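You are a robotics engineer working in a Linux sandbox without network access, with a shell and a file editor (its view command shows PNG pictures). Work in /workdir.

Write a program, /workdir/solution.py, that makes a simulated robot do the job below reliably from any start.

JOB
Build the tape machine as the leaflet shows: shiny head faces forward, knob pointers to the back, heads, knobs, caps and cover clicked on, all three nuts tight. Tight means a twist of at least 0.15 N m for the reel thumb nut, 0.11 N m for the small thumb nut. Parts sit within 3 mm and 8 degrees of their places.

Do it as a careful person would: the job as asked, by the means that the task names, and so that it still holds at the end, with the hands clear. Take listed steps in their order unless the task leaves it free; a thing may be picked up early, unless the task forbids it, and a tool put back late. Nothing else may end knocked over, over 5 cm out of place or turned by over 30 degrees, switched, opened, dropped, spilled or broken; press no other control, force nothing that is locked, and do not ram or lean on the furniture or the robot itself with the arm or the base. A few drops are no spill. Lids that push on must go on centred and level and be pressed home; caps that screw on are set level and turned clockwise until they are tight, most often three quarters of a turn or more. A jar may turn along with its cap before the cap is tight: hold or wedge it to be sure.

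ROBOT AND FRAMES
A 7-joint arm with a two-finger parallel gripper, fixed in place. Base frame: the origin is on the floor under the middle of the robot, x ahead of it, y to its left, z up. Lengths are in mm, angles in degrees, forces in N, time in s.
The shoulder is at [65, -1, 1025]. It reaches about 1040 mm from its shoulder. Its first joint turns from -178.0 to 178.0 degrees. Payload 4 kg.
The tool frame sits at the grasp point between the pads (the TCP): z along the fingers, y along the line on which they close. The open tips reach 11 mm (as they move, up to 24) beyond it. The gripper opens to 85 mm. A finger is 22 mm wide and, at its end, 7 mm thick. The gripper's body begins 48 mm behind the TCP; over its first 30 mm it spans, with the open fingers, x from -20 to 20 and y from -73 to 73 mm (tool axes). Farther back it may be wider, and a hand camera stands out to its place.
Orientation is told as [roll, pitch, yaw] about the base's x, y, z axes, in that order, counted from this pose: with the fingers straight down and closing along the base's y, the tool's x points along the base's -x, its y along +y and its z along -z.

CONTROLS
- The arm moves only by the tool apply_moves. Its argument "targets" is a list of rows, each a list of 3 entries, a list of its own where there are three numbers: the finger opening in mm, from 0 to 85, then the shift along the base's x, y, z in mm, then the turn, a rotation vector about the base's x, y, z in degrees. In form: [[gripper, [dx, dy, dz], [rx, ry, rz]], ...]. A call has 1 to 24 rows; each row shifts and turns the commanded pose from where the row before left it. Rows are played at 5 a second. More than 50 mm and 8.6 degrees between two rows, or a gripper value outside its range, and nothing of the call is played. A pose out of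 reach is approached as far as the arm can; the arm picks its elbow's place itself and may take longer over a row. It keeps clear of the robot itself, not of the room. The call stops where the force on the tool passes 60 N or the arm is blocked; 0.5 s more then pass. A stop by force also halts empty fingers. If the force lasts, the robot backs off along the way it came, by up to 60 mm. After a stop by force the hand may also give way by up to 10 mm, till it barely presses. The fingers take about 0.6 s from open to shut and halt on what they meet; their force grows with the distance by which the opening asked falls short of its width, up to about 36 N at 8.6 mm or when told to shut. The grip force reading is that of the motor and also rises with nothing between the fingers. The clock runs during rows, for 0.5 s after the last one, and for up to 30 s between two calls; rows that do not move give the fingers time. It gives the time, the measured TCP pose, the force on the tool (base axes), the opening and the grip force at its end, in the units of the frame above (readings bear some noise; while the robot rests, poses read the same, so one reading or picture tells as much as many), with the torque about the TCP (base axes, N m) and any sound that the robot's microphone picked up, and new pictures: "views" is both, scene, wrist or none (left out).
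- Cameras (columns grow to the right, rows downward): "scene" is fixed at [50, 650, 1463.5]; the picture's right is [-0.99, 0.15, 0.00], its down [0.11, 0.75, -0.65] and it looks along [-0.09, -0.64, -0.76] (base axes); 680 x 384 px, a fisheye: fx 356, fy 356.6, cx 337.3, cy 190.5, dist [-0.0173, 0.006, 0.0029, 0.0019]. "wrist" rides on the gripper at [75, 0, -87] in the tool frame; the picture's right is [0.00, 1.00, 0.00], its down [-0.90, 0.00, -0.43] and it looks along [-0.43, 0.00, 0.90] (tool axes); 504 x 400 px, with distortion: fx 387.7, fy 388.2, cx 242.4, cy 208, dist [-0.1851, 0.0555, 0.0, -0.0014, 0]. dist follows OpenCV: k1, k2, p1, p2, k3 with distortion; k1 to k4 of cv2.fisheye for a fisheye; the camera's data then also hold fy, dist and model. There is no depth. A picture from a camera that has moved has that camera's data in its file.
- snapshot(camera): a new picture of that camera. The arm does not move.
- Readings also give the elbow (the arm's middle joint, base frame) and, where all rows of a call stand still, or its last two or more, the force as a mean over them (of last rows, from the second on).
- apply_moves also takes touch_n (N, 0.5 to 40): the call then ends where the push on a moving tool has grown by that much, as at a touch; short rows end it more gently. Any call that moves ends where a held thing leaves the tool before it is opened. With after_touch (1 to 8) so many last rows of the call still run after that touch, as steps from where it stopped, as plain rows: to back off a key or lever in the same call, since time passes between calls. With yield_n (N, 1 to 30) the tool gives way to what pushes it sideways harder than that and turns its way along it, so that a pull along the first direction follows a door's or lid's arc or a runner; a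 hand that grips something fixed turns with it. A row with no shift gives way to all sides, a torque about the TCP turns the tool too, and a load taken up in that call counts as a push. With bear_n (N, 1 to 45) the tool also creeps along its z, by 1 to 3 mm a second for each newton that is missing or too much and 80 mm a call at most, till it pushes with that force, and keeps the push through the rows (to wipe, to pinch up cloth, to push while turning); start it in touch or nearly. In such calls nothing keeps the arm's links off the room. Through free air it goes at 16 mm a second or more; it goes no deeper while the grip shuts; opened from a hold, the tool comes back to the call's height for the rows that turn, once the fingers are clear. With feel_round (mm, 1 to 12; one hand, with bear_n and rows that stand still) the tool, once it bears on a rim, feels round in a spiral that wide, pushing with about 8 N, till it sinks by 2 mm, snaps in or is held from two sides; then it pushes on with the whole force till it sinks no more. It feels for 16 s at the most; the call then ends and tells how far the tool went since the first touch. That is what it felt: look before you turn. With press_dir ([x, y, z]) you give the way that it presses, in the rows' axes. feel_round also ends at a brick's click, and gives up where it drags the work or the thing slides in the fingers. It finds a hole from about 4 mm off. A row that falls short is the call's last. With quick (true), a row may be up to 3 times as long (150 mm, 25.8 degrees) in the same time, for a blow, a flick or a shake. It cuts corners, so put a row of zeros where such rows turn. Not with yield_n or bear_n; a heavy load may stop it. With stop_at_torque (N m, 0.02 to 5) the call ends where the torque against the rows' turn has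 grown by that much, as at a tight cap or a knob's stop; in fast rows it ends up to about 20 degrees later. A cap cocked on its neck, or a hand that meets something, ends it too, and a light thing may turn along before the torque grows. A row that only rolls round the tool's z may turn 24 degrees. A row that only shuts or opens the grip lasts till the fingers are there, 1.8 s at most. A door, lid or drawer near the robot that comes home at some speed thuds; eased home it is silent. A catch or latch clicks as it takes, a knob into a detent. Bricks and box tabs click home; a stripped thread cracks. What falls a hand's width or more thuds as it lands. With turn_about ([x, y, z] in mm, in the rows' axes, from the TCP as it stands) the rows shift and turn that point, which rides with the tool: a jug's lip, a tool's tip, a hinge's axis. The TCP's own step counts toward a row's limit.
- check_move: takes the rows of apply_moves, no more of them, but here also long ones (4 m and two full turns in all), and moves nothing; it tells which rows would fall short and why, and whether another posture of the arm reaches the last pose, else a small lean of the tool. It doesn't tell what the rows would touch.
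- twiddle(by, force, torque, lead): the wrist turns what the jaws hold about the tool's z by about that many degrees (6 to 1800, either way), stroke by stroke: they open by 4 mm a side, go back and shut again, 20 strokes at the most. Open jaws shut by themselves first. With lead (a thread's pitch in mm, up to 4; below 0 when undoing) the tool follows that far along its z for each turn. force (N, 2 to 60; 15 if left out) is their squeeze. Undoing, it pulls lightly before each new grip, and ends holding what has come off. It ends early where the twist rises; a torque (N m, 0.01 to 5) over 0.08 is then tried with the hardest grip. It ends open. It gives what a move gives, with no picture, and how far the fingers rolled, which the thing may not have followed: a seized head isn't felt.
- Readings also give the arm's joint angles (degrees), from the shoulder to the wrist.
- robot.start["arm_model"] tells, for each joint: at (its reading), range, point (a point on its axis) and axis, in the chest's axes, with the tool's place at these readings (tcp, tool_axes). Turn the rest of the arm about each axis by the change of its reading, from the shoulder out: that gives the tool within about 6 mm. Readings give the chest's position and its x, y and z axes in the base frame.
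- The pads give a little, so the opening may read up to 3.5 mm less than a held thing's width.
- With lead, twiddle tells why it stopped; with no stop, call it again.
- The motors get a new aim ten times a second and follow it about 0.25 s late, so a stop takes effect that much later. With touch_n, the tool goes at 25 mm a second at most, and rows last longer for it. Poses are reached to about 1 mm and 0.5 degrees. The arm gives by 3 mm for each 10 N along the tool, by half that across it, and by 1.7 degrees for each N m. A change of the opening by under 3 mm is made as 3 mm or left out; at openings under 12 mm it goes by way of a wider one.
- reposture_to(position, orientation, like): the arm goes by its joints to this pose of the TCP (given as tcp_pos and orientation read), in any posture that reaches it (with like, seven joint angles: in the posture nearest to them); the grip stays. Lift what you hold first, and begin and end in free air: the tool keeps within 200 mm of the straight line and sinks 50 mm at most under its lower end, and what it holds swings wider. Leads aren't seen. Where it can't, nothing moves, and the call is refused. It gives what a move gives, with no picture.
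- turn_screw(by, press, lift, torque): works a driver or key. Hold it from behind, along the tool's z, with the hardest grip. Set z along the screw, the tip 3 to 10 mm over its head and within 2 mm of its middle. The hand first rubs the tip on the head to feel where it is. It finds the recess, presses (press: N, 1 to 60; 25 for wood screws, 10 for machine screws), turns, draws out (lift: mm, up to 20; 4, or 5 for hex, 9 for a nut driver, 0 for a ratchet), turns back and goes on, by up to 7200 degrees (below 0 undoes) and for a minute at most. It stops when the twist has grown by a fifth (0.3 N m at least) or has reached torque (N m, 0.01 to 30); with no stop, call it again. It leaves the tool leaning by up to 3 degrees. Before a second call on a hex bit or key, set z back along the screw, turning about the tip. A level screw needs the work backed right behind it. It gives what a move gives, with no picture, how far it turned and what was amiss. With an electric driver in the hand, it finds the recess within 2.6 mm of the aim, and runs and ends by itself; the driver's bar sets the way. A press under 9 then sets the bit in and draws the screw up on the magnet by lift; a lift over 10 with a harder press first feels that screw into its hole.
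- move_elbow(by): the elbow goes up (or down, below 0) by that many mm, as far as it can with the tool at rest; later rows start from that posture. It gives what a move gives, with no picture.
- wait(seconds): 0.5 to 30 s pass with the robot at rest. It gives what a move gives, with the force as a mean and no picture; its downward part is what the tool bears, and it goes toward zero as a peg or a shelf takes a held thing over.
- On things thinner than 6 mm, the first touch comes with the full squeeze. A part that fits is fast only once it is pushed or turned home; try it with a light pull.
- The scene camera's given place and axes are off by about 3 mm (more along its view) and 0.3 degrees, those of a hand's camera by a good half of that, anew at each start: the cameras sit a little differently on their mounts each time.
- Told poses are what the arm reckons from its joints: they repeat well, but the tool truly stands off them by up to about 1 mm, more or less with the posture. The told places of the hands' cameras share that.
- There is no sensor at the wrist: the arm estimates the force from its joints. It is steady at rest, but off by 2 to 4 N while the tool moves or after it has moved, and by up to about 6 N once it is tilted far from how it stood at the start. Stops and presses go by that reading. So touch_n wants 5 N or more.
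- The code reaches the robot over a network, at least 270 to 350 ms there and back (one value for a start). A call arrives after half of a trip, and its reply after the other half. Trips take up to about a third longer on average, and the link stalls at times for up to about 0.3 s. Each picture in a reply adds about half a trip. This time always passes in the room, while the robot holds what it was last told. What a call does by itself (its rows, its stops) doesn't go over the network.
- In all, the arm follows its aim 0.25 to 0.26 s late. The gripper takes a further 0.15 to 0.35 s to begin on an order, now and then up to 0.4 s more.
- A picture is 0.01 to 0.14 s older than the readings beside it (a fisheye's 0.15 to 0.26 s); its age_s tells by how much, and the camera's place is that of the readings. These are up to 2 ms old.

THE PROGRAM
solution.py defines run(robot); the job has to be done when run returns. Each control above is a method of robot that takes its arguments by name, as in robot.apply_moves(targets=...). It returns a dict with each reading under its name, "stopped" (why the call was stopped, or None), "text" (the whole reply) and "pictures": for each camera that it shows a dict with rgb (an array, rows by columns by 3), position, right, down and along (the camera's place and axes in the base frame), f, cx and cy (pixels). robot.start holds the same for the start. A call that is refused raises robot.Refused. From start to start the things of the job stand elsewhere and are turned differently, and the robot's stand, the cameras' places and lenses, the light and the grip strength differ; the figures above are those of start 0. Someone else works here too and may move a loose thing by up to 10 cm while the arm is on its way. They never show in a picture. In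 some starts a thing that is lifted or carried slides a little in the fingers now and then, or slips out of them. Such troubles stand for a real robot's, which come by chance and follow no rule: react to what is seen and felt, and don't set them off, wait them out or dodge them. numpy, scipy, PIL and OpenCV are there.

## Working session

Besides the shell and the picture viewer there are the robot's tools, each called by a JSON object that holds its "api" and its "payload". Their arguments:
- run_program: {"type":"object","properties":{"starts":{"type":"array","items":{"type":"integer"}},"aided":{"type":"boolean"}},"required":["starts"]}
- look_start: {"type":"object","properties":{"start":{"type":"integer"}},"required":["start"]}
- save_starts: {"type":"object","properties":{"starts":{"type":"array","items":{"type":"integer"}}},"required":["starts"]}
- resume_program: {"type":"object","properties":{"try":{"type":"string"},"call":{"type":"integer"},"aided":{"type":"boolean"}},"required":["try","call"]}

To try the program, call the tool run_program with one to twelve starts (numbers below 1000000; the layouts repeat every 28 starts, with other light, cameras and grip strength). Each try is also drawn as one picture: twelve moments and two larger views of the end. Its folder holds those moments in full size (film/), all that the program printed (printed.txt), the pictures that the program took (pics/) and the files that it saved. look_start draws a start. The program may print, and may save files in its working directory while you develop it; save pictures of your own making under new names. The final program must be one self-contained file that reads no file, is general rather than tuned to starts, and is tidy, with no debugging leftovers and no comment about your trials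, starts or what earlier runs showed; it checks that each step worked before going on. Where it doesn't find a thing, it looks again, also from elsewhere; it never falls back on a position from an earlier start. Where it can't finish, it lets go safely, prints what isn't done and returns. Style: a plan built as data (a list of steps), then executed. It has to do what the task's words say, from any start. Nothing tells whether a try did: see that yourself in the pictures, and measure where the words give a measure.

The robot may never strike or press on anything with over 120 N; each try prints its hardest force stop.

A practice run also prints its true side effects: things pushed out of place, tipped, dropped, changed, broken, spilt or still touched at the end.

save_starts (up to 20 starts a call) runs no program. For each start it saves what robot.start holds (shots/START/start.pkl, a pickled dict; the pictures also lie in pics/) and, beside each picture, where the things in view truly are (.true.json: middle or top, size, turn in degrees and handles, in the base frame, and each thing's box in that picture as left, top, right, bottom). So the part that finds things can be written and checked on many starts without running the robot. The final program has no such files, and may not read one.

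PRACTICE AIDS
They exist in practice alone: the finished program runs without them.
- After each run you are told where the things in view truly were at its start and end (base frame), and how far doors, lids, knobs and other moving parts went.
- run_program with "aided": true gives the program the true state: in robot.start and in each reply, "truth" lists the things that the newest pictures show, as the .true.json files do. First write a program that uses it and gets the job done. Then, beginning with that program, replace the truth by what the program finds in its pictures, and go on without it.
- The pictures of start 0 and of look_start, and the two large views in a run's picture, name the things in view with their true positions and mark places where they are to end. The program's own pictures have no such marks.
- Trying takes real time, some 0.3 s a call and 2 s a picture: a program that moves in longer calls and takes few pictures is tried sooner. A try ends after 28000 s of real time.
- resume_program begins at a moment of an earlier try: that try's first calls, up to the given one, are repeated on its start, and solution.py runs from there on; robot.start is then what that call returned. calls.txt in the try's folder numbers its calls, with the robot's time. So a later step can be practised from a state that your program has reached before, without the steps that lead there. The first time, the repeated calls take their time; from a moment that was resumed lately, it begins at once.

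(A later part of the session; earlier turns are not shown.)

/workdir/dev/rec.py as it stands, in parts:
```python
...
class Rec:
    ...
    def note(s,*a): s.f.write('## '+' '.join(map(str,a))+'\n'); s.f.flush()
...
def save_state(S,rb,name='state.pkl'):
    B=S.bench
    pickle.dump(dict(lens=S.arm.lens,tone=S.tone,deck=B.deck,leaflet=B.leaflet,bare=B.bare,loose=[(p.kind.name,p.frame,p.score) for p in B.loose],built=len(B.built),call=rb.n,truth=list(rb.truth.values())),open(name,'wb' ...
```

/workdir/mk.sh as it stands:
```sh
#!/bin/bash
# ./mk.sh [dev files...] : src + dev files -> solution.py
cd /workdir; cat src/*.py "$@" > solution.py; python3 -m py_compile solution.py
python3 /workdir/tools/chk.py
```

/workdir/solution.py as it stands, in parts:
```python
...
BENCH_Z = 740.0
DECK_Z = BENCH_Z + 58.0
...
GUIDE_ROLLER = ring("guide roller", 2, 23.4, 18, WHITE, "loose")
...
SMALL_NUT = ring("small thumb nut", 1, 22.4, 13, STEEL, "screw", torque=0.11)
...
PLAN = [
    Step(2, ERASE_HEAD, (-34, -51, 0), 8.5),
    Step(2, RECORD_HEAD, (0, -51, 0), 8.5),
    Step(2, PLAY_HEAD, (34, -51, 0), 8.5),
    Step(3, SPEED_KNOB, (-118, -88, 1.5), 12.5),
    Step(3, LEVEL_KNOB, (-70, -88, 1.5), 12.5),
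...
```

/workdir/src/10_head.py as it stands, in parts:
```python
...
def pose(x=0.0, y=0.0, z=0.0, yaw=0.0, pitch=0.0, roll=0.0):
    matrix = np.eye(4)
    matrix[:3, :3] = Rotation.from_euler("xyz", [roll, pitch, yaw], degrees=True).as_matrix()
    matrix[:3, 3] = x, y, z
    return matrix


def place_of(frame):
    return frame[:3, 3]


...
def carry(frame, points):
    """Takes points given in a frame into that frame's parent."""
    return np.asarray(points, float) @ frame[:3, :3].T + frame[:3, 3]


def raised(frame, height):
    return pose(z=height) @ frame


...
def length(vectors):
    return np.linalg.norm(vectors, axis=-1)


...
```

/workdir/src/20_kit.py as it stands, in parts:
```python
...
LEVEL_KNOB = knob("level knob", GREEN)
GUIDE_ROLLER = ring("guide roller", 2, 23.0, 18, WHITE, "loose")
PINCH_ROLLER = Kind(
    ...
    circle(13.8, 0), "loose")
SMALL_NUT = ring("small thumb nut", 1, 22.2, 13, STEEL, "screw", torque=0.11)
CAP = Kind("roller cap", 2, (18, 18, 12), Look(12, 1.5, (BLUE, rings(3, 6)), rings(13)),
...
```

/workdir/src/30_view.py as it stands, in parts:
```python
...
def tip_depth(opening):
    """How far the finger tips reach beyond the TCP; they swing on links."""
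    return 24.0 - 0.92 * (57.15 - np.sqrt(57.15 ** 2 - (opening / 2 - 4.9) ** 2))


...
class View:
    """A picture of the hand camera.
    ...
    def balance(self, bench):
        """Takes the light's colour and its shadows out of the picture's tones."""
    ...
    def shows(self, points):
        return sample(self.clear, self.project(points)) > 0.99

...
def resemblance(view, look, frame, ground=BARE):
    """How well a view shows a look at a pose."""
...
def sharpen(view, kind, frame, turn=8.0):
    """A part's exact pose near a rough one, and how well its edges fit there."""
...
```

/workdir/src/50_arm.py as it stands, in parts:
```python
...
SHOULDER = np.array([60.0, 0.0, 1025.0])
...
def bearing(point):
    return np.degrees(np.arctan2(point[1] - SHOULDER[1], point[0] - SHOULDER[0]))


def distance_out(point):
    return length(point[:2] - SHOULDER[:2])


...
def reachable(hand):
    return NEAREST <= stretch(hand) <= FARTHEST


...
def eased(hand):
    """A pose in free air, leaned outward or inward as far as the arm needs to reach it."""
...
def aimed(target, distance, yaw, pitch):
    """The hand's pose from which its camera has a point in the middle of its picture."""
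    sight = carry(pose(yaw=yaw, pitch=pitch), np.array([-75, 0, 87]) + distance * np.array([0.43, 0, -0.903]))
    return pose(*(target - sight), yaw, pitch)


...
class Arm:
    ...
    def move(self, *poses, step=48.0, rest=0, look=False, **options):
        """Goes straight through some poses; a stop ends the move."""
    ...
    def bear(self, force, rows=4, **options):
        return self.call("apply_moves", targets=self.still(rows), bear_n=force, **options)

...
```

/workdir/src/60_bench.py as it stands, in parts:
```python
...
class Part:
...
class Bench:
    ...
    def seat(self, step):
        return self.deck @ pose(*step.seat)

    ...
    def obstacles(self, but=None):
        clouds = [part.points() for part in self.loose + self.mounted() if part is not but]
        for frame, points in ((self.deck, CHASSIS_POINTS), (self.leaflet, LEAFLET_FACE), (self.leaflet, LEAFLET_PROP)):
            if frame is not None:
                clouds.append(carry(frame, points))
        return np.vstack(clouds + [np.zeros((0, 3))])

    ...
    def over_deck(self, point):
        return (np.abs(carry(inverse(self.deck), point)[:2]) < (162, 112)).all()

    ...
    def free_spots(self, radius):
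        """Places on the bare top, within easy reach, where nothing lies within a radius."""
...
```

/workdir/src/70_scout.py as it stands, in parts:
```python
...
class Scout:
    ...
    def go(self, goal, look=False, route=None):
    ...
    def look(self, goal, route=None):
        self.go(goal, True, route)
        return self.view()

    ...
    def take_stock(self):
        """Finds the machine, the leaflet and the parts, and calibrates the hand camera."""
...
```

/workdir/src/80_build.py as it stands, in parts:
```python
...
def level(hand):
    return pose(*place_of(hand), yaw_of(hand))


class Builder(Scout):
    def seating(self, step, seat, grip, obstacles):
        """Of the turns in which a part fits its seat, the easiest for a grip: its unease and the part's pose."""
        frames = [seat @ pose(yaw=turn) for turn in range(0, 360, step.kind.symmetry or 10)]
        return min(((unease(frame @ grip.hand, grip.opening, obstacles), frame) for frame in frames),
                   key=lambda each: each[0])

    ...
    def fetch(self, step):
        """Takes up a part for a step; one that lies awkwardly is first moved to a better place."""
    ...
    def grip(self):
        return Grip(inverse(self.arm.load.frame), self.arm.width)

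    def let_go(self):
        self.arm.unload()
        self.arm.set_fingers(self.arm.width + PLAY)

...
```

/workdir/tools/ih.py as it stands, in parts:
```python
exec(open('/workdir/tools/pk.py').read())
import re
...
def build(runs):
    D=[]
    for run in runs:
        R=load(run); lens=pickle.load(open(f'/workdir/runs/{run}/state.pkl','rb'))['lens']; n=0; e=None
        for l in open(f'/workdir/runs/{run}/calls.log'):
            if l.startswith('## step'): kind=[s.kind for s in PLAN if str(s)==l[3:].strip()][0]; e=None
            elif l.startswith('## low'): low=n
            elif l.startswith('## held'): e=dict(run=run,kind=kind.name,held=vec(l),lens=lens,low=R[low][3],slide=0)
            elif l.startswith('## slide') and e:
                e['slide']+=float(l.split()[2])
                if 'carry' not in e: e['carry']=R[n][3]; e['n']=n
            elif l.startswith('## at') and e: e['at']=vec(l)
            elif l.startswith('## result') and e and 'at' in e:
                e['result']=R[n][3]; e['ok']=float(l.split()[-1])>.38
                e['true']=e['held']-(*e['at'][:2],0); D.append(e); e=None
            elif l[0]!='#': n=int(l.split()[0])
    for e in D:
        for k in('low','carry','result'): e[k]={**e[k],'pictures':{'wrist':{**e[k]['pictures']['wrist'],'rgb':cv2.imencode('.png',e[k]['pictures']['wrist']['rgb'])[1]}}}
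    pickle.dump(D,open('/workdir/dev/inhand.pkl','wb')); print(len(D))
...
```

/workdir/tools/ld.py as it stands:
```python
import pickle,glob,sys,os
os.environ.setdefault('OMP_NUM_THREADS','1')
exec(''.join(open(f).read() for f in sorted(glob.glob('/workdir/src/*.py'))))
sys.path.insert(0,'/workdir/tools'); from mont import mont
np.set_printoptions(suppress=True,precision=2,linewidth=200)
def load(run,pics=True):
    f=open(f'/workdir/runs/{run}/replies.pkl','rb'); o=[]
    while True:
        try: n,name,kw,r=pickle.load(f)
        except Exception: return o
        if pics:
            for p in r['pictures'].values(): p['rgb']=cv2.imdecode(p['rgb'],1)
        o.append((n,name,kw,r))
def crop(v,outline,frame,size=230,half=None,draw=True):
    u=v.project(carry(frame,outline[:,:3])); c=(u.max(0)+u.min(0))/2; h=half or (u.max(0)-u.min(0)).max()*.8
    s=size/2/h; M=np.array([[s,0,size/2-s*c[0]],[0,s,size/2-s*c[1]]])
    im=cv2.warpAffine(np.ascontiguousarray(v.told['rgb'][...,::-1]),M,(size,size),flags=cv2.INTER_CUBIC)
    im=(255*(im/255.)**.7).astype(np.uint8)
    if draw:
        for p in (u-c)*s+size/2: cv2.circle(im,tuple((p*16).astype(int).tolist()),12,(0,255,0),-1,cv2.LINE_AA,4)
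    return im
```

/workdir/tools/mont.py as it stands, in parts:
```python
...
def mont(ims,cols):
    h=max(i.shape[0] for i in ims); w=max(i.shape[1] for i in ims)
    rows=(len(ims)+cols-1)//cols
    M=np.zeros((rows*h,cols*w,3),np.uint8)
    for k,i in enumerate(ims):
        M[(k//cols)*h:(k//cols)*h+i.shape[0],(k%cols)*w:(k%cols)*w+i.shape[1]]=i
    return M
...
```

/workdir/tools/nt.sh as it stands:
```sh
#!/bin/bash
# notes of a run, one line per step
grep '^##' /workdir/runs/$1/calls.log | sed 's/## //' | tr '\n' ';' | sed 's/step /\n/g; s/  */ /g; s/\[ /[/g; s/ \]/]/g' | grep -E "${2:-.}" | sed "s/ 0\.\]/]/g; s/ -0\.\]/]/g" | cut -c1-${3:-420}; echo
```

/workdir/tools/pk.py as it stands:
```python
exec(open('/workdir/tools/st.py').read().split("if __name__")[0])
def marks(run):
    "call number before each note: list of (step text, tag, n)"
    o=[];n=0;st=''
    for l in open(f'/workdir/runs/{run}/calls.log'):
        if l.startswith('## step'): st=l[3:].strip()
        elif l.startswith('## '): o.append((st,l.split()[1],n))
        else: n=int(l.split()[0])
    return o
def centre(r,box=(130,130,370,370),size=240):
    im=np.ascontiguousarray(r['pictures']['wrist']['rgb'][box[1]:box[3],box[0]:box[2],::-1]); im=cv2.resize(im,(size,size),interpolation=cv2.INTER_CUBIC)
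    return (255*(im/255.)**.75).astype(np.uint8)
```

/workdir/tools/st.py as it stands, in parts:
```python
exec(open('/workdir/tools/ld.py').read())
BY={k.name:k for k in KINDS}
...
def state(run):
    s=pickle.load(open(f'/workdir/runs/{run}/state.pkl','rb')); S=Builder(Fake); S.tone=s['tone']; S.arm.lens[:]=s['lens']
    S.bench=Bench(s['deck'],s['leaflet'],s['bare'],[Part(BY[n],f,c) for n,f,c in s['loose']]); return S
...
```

View /workdir/v/a.png

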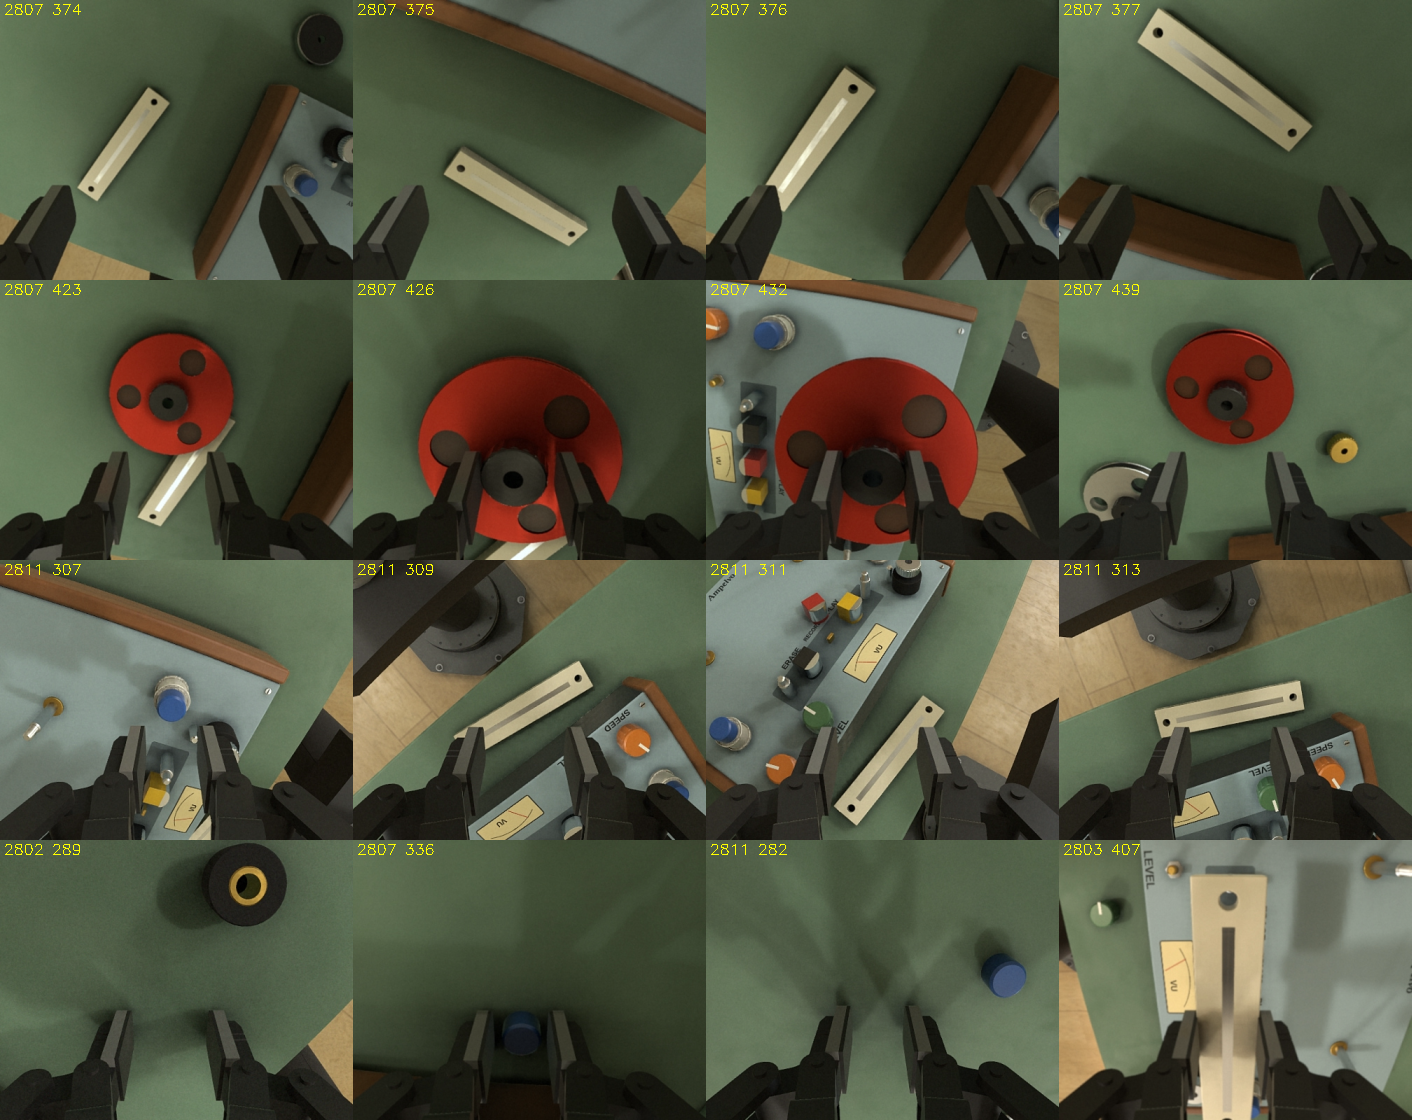

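```bash
cd /workdir; tools/nt.sh 017_start2810 'guide|small' 330; cat > /tmp/a.py <<'E'
exec(open('/workdir/tools/pk.py').read())
run='017_start2810'
R=load(run); s=pickle.load(open(f'runs/{run}/state.pkl','rb'))
T=[t for t in pickle.load(open(f'runs/{run}/state17.pkl','rb'))['truth'] if t['name'] in('guide roller','small thumb nut')]
print([(t['name'],t['centre']) for t in T])
print([(n,place_of(f).round(),round(c,2)) for n,f,c in s['loose'] if n in('guide roller','small thumb nut')])
ims=[]
for t in T:
    if t['centre'][2]>760: continue
    k=BY[t['name']]; fr=pose(*t['centre'][:2],BENCH_Z); c=0
    for n,name,kw,r in R[:300]:
        if 'wrist' in r['pictures'] and any(x['centre']==t['centre'] for x in r.get('truth') or []):
            v=View(r,s['lens']).balance(s['tone']); d=length(v.eye-place_of(fr))
            if d<400 and c<7 and v.shows(carry(fr,k.outline[:,:3])).all():
                c+=1; im=crop(v,k.outline,fr,190,half=30*390/d,draw=False); o=''
                for kk in(GUIDE_ROLLER,SMALL_NUT):
                    f,e=sharpen(v,kk,fr); o+=f'{e:.2f},{resemblance(v,kk.look,f):.2f} '
                cv2.putText(im,f'{k.name[:5]} {n} d{d:.0f}',(3,14),0,.45,(0,255,255),1); cv2.putText(im,o,(3,185),0,.45,(0,255,255),1); ims.append(im)
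cv2.imwrite('/workdir/v/a.png',mont(ims,7))
E
python3 /tmp/a.py
```

```text
4, left guide roller;low [-0.12 -0.16] 0.66;held [0.07 0. -26.] 0.3 23.2;slide -1.0 -1.0 0.17 0.32 fit [1.06 0.48] 0.0 0.72;deck [0.17 0.28] 98 0.61;slide -1.0 -1.0 0.37 0.68 fit [0.22 0.2] 0.0 0.73;at [0.37 -0.03 27.97] 0.21;felt;at [-1.47 -0.8 1.77] -0.89;result [0.63 0.33] 0.0 0.59;
4, right guide roller;low [-0.06 0.02] 0.73;held [0.69 0. -26.09] -0.51 23.5;slide 2.75 2.75 0.12 0.52 fit [-0.07 0.71] 0.0 0.61;deck [0.2 -0.52] 113 0.64;slide 0.0 0.25 0.52 0.53 fit [-0.14 0.48] 0.0 0.55;at [-0.09 -0.24 23.13] -0.07;felt;at [2.11 -0.9 -2.88] -0.47;result [0.07 -0.07] 0.0 0.54;
5, small thumb nut;TROUBLE 256 no small thumb nut is to be seen;TROUBLE 290 no small thumb nut is to be seen;TROUBLE 326 no small thumb nut is to be seen;

[('guide roller', [307.0, 622.0, 749.0]), ('guide roller', [424.0, 97.0, 749.0]), ('guide roller', [423.0, 97.0, 774.0]), ('guide roller', [231.0, 435.0, 878.0]), ('guide roller', [232.0, 435.0, 876.0]), ('guide roller', [231.0, 436.0, 850.0]), ('guide roller', [230.0, 436.0, 841.0]), ('guide roller', [231.0, 435.0, 835.0]), ('guide roller', [229.0, 436.0, 809.0]), ('guide roller', [308.0, 623.0, 749.0]), ('guide roller', [308.0, 622.0, 774.0]), ('guide roller', [399.0, 270.0, 876.0]), ('guide roller', [399.0, 268.0, 854.0]), ('guide roller', [399.0, 269.0, 843.0]), ('guide roller', [399.0, 269.0, 835.0]), ('guide roller', [397.0, 270.0, 809.0])]
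[('guide roller', array([425.,  95., 740.]), np.float64(0.63)), ('guide roller', array([310., 621., 740.]), np.float64(0.59)), ('guide roller', array([564., 355., 740.]), np.float64(0.59))]Traceback (most recent call last):
  File "/tmp/a.py", line 13, in <module>
    v=View(r,s['lens']).balance(s['tone']); d=length(v.eye-place_of(fr))
      ~~~~^^^^^^^^^^^^^
  File "<string>", line 378, in __init__
KeyError: 'tcp_pos'
```

View /workdir/v/a.png

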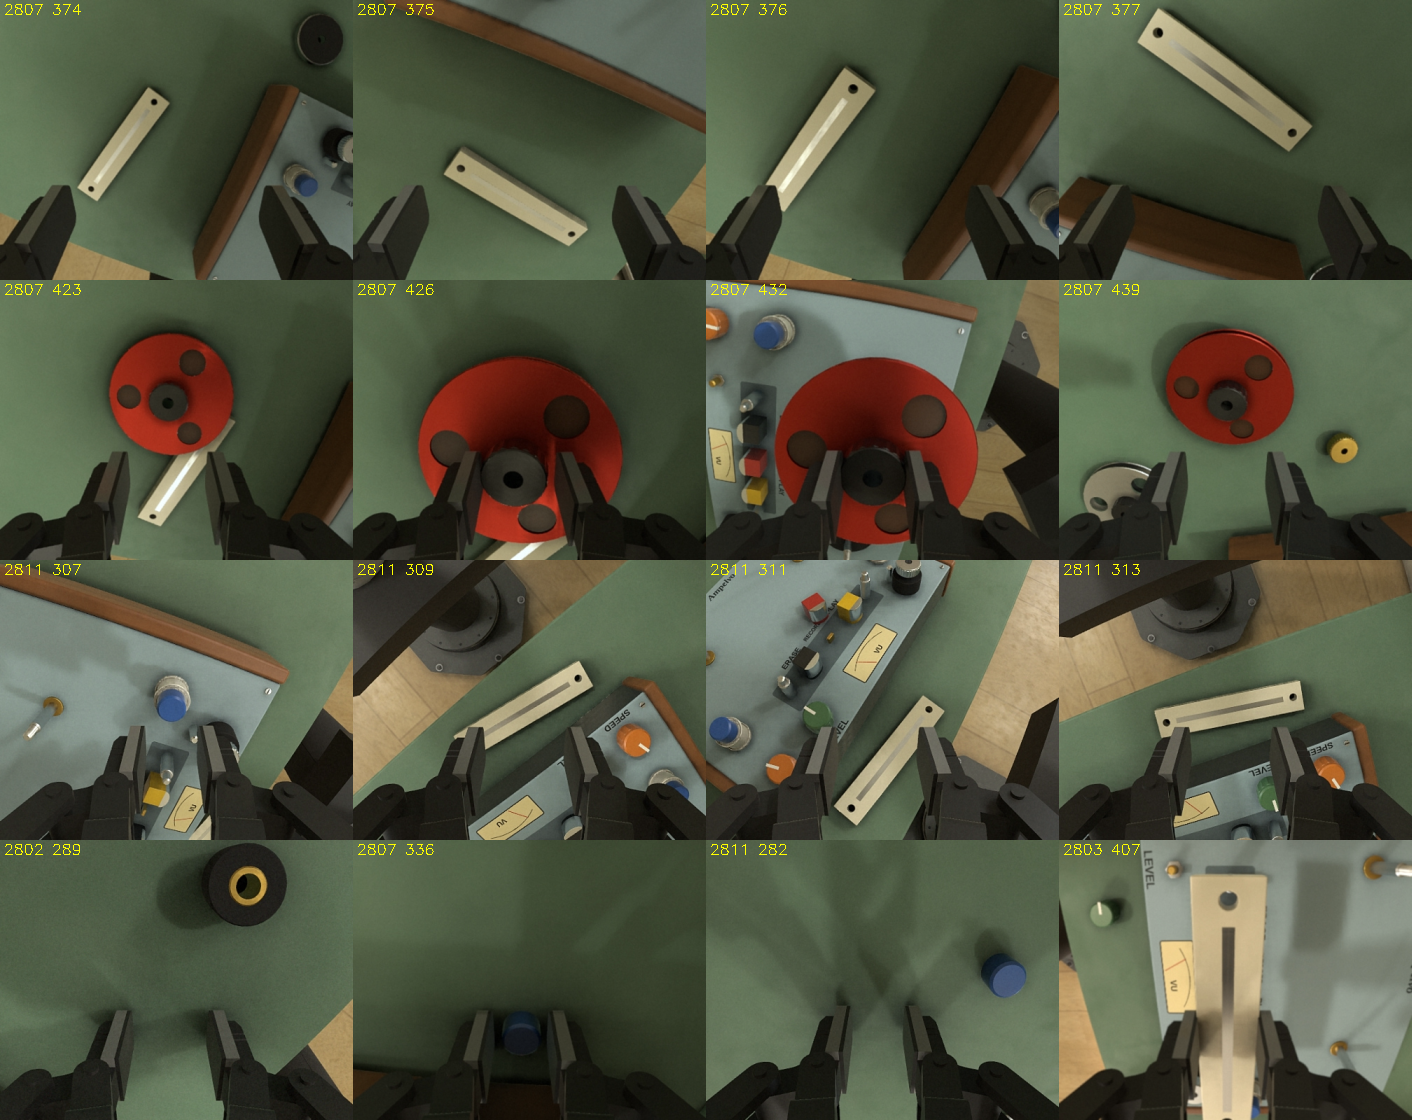

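```bash
cd /workdir; python3 - <<'E'
s=open('tools/ld.py').read()
s=s.replace("        o.append((n,name,kw,r))","        if 'tcp_pos' not in r: r={**o[-1][3],'pictures':r['pictures'],'truth':r.get('truth')}\n        o.append((n,name,kw,r))")
open('tools/ld.py','w').write(s)
E
cat > /tmp/a.py <<'E'
exec(open('/workdir/tools/pk.py').read())
run='017_start2810'
R=load(run); s=pickle.load(open(f'runs/{run}/state.pkl','rb'))
ims=[]
for k,c in ((GUIDE_ROLLER,(307,622)),(GUIDE_ROLLER,(424,97)),(SMALL_NUT,(565,355))):
    fr=pose(*c,BENCH_Z); c=0
    for n,name,kw,r in R[:(300 if k is SMALL_NUT else 190)]:
        if 'wrist' in r['pictures']:
            v=View(r,s['lens']).balance(s['tone']); d=length(v.eye-place_of(fr))
            if d<340 and c<7 and v.shows(carry(fr,k.outline[:,:3])).all() and sharpen(v,k,fr)[1]>.3:
                c+=1; im=crop(v,k.outline,fr,190,half=30*390/d,draw=False); o=''
                for kk in(GUIDE_ROLLER,SMALL_NUT):
                    f,e=sharpen(v,kk,fr); o+=f'{e:.2f},{resemblance(v,kk.look,f):.2f} '
                cv2.putText(im,f'{k.name[:5]} {n} d{d:.0f}',(3,14),0,.45,(0,255,255),1); cv2.putText(im,o,(3,185),0,.45,(0,255,255),1); ims.append(im)
cv2.imwrite('/workdir/v/a.png',mont(ims,7))
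E
python3 /tmp/a.py
```

```text
(no output)
```

View /workdir/v/a.png

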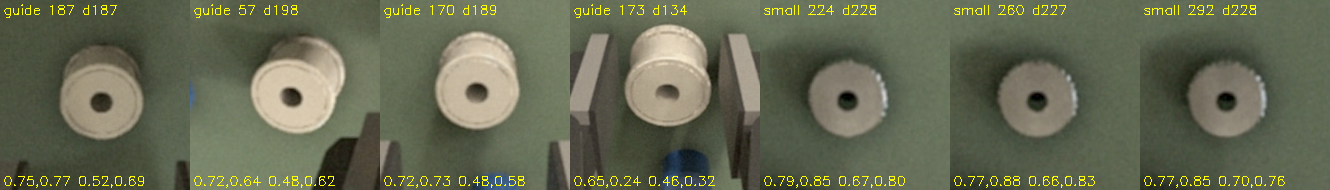

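```bash
cd /workdir
cat > dev/e9.py <<'E'
def run(robot):
    rb=Rec(robot); S=Builder(rb); Builder.note=lambda s,*a: rb.note(*[round(float(x),2) if isinstance(x,(float,np.floating)) else x for x in a])
    st=int(os.getcwd().split('start')[-1]); rng=np.random.default_rng(st)
    S.take_stock(); save_state(S,rb); A=S.arm; B=S.bench
    if st%3==0:
      for xy in ((0,70),(90,-100) if st%2 else (-30,-15)):
        p=carry(B.deck,(*xy,0)) if xy!=(90,-100) else carry(B.deck,(55,-95,0))
        h=pose(*p,bearing(p)+180)@pose(z=tip_depth(0)); A.opening=0
        if not reachable(h): continue
        S.go(raised(h,50)); out=pose(yaw=bearing(p))[:3,0]
        for lean in (0,.15,.3):
            A.move(raised(h,8)); A.move(raised(h,-4),step=2,touch_n=6); o=[]
            for F in (6,16,24,40,6):
                d=-lean*out-(0,0,1); A.bear(F,6,press_dir=(d/length(d)).tolist())
                if F==6 and not o: h0=A.hand
                f=np.array(A.reply['force']); o.append(f'{f@out:.1f}/{f[2]:.0f} d{(place_of(A.hand)-place_of(h0))@out:.1f}')
            print('press r',round(distance_out(p)),'lean',lean,o)
        A.move(raised(h,50))
    def views(p,d):
        t=None
        for tw in (90,180,270):
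            try: S.look(eased(aimed(p,d,bearing(p)+tw,0)))
            except Trouble: continue
            yield
    for i,step in enumerate(PLAN):
        rb.note(step); k=step.kind
        try:
            S.fetch(step)
            if st%2:
                S.go(level(raised(S.seating(step,B.seat(step),S.grip,B.obstacles())[1]@S.grip.hand,step.rise+rng.uniform(8,40))))
                if rng.random()<.6: A.move(pose(*rng.normal(0,14,2))@A.hand)
            else:
                sp=B.free_spots(k.radius+45); sp=sp[length(sp[:,:2]-SHOULDER[:2])>540]; q=sp[rng.integers(len(sp))]
                S.go(pose(*q[:2],BENCH_Z+rng.uniform(85,120),bearing(q)+180,rng.uniform(50,85)))
            S.let_go()
        except Trouble as e:
            print(step,e)
            if A.load: S.let_go()
            elif 'slipped' not in str(e): continue
        try:
            A.move(raised(A.hand,60)); A.opening=85
            p=place_of(A.left_at).copy(); left=p.copy(); p[2]=DECK_Z if B.over_deck(p) else BENCH_Z
            before={key for key in rb.truth if key[1][2]<850}; n0=rb.n; t=None
            def new():
                c=[x for x in A.reply.get('truth') or [] if x['name']==k.name and not any(key[0]==k.name and length(np.array(key[1])-x['centre'])<3 for key in before)]
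                return c[0] if c else None
            for _ in views(p,280): t=new() or t
            n1=rb.n
            if t:
                for _ in views(np.array(t['centre']),180 if k.radius<40 else 230): t=new() or t
                c=np.array(t['centre']); B.loose.append(Part(replace(k),pose(*c[:2],c[2]-k.height/2),2.0))
                print(k.name,'tilt',t.get('tilt'),'z',c[2],'went',round(length(c[:2]-left[:2])))
            else: print(k.name,'not seen')
            pickle.dump(dict(step=i,left=left,n=(n0,n1,rb.n),truth=t),open(f'drop{i}.pkl','wb'))
        except Trouble as e: print('  ',e)
E
./mk.sh dev/rec.py dev/e9.py
```

```text
(no output)
```

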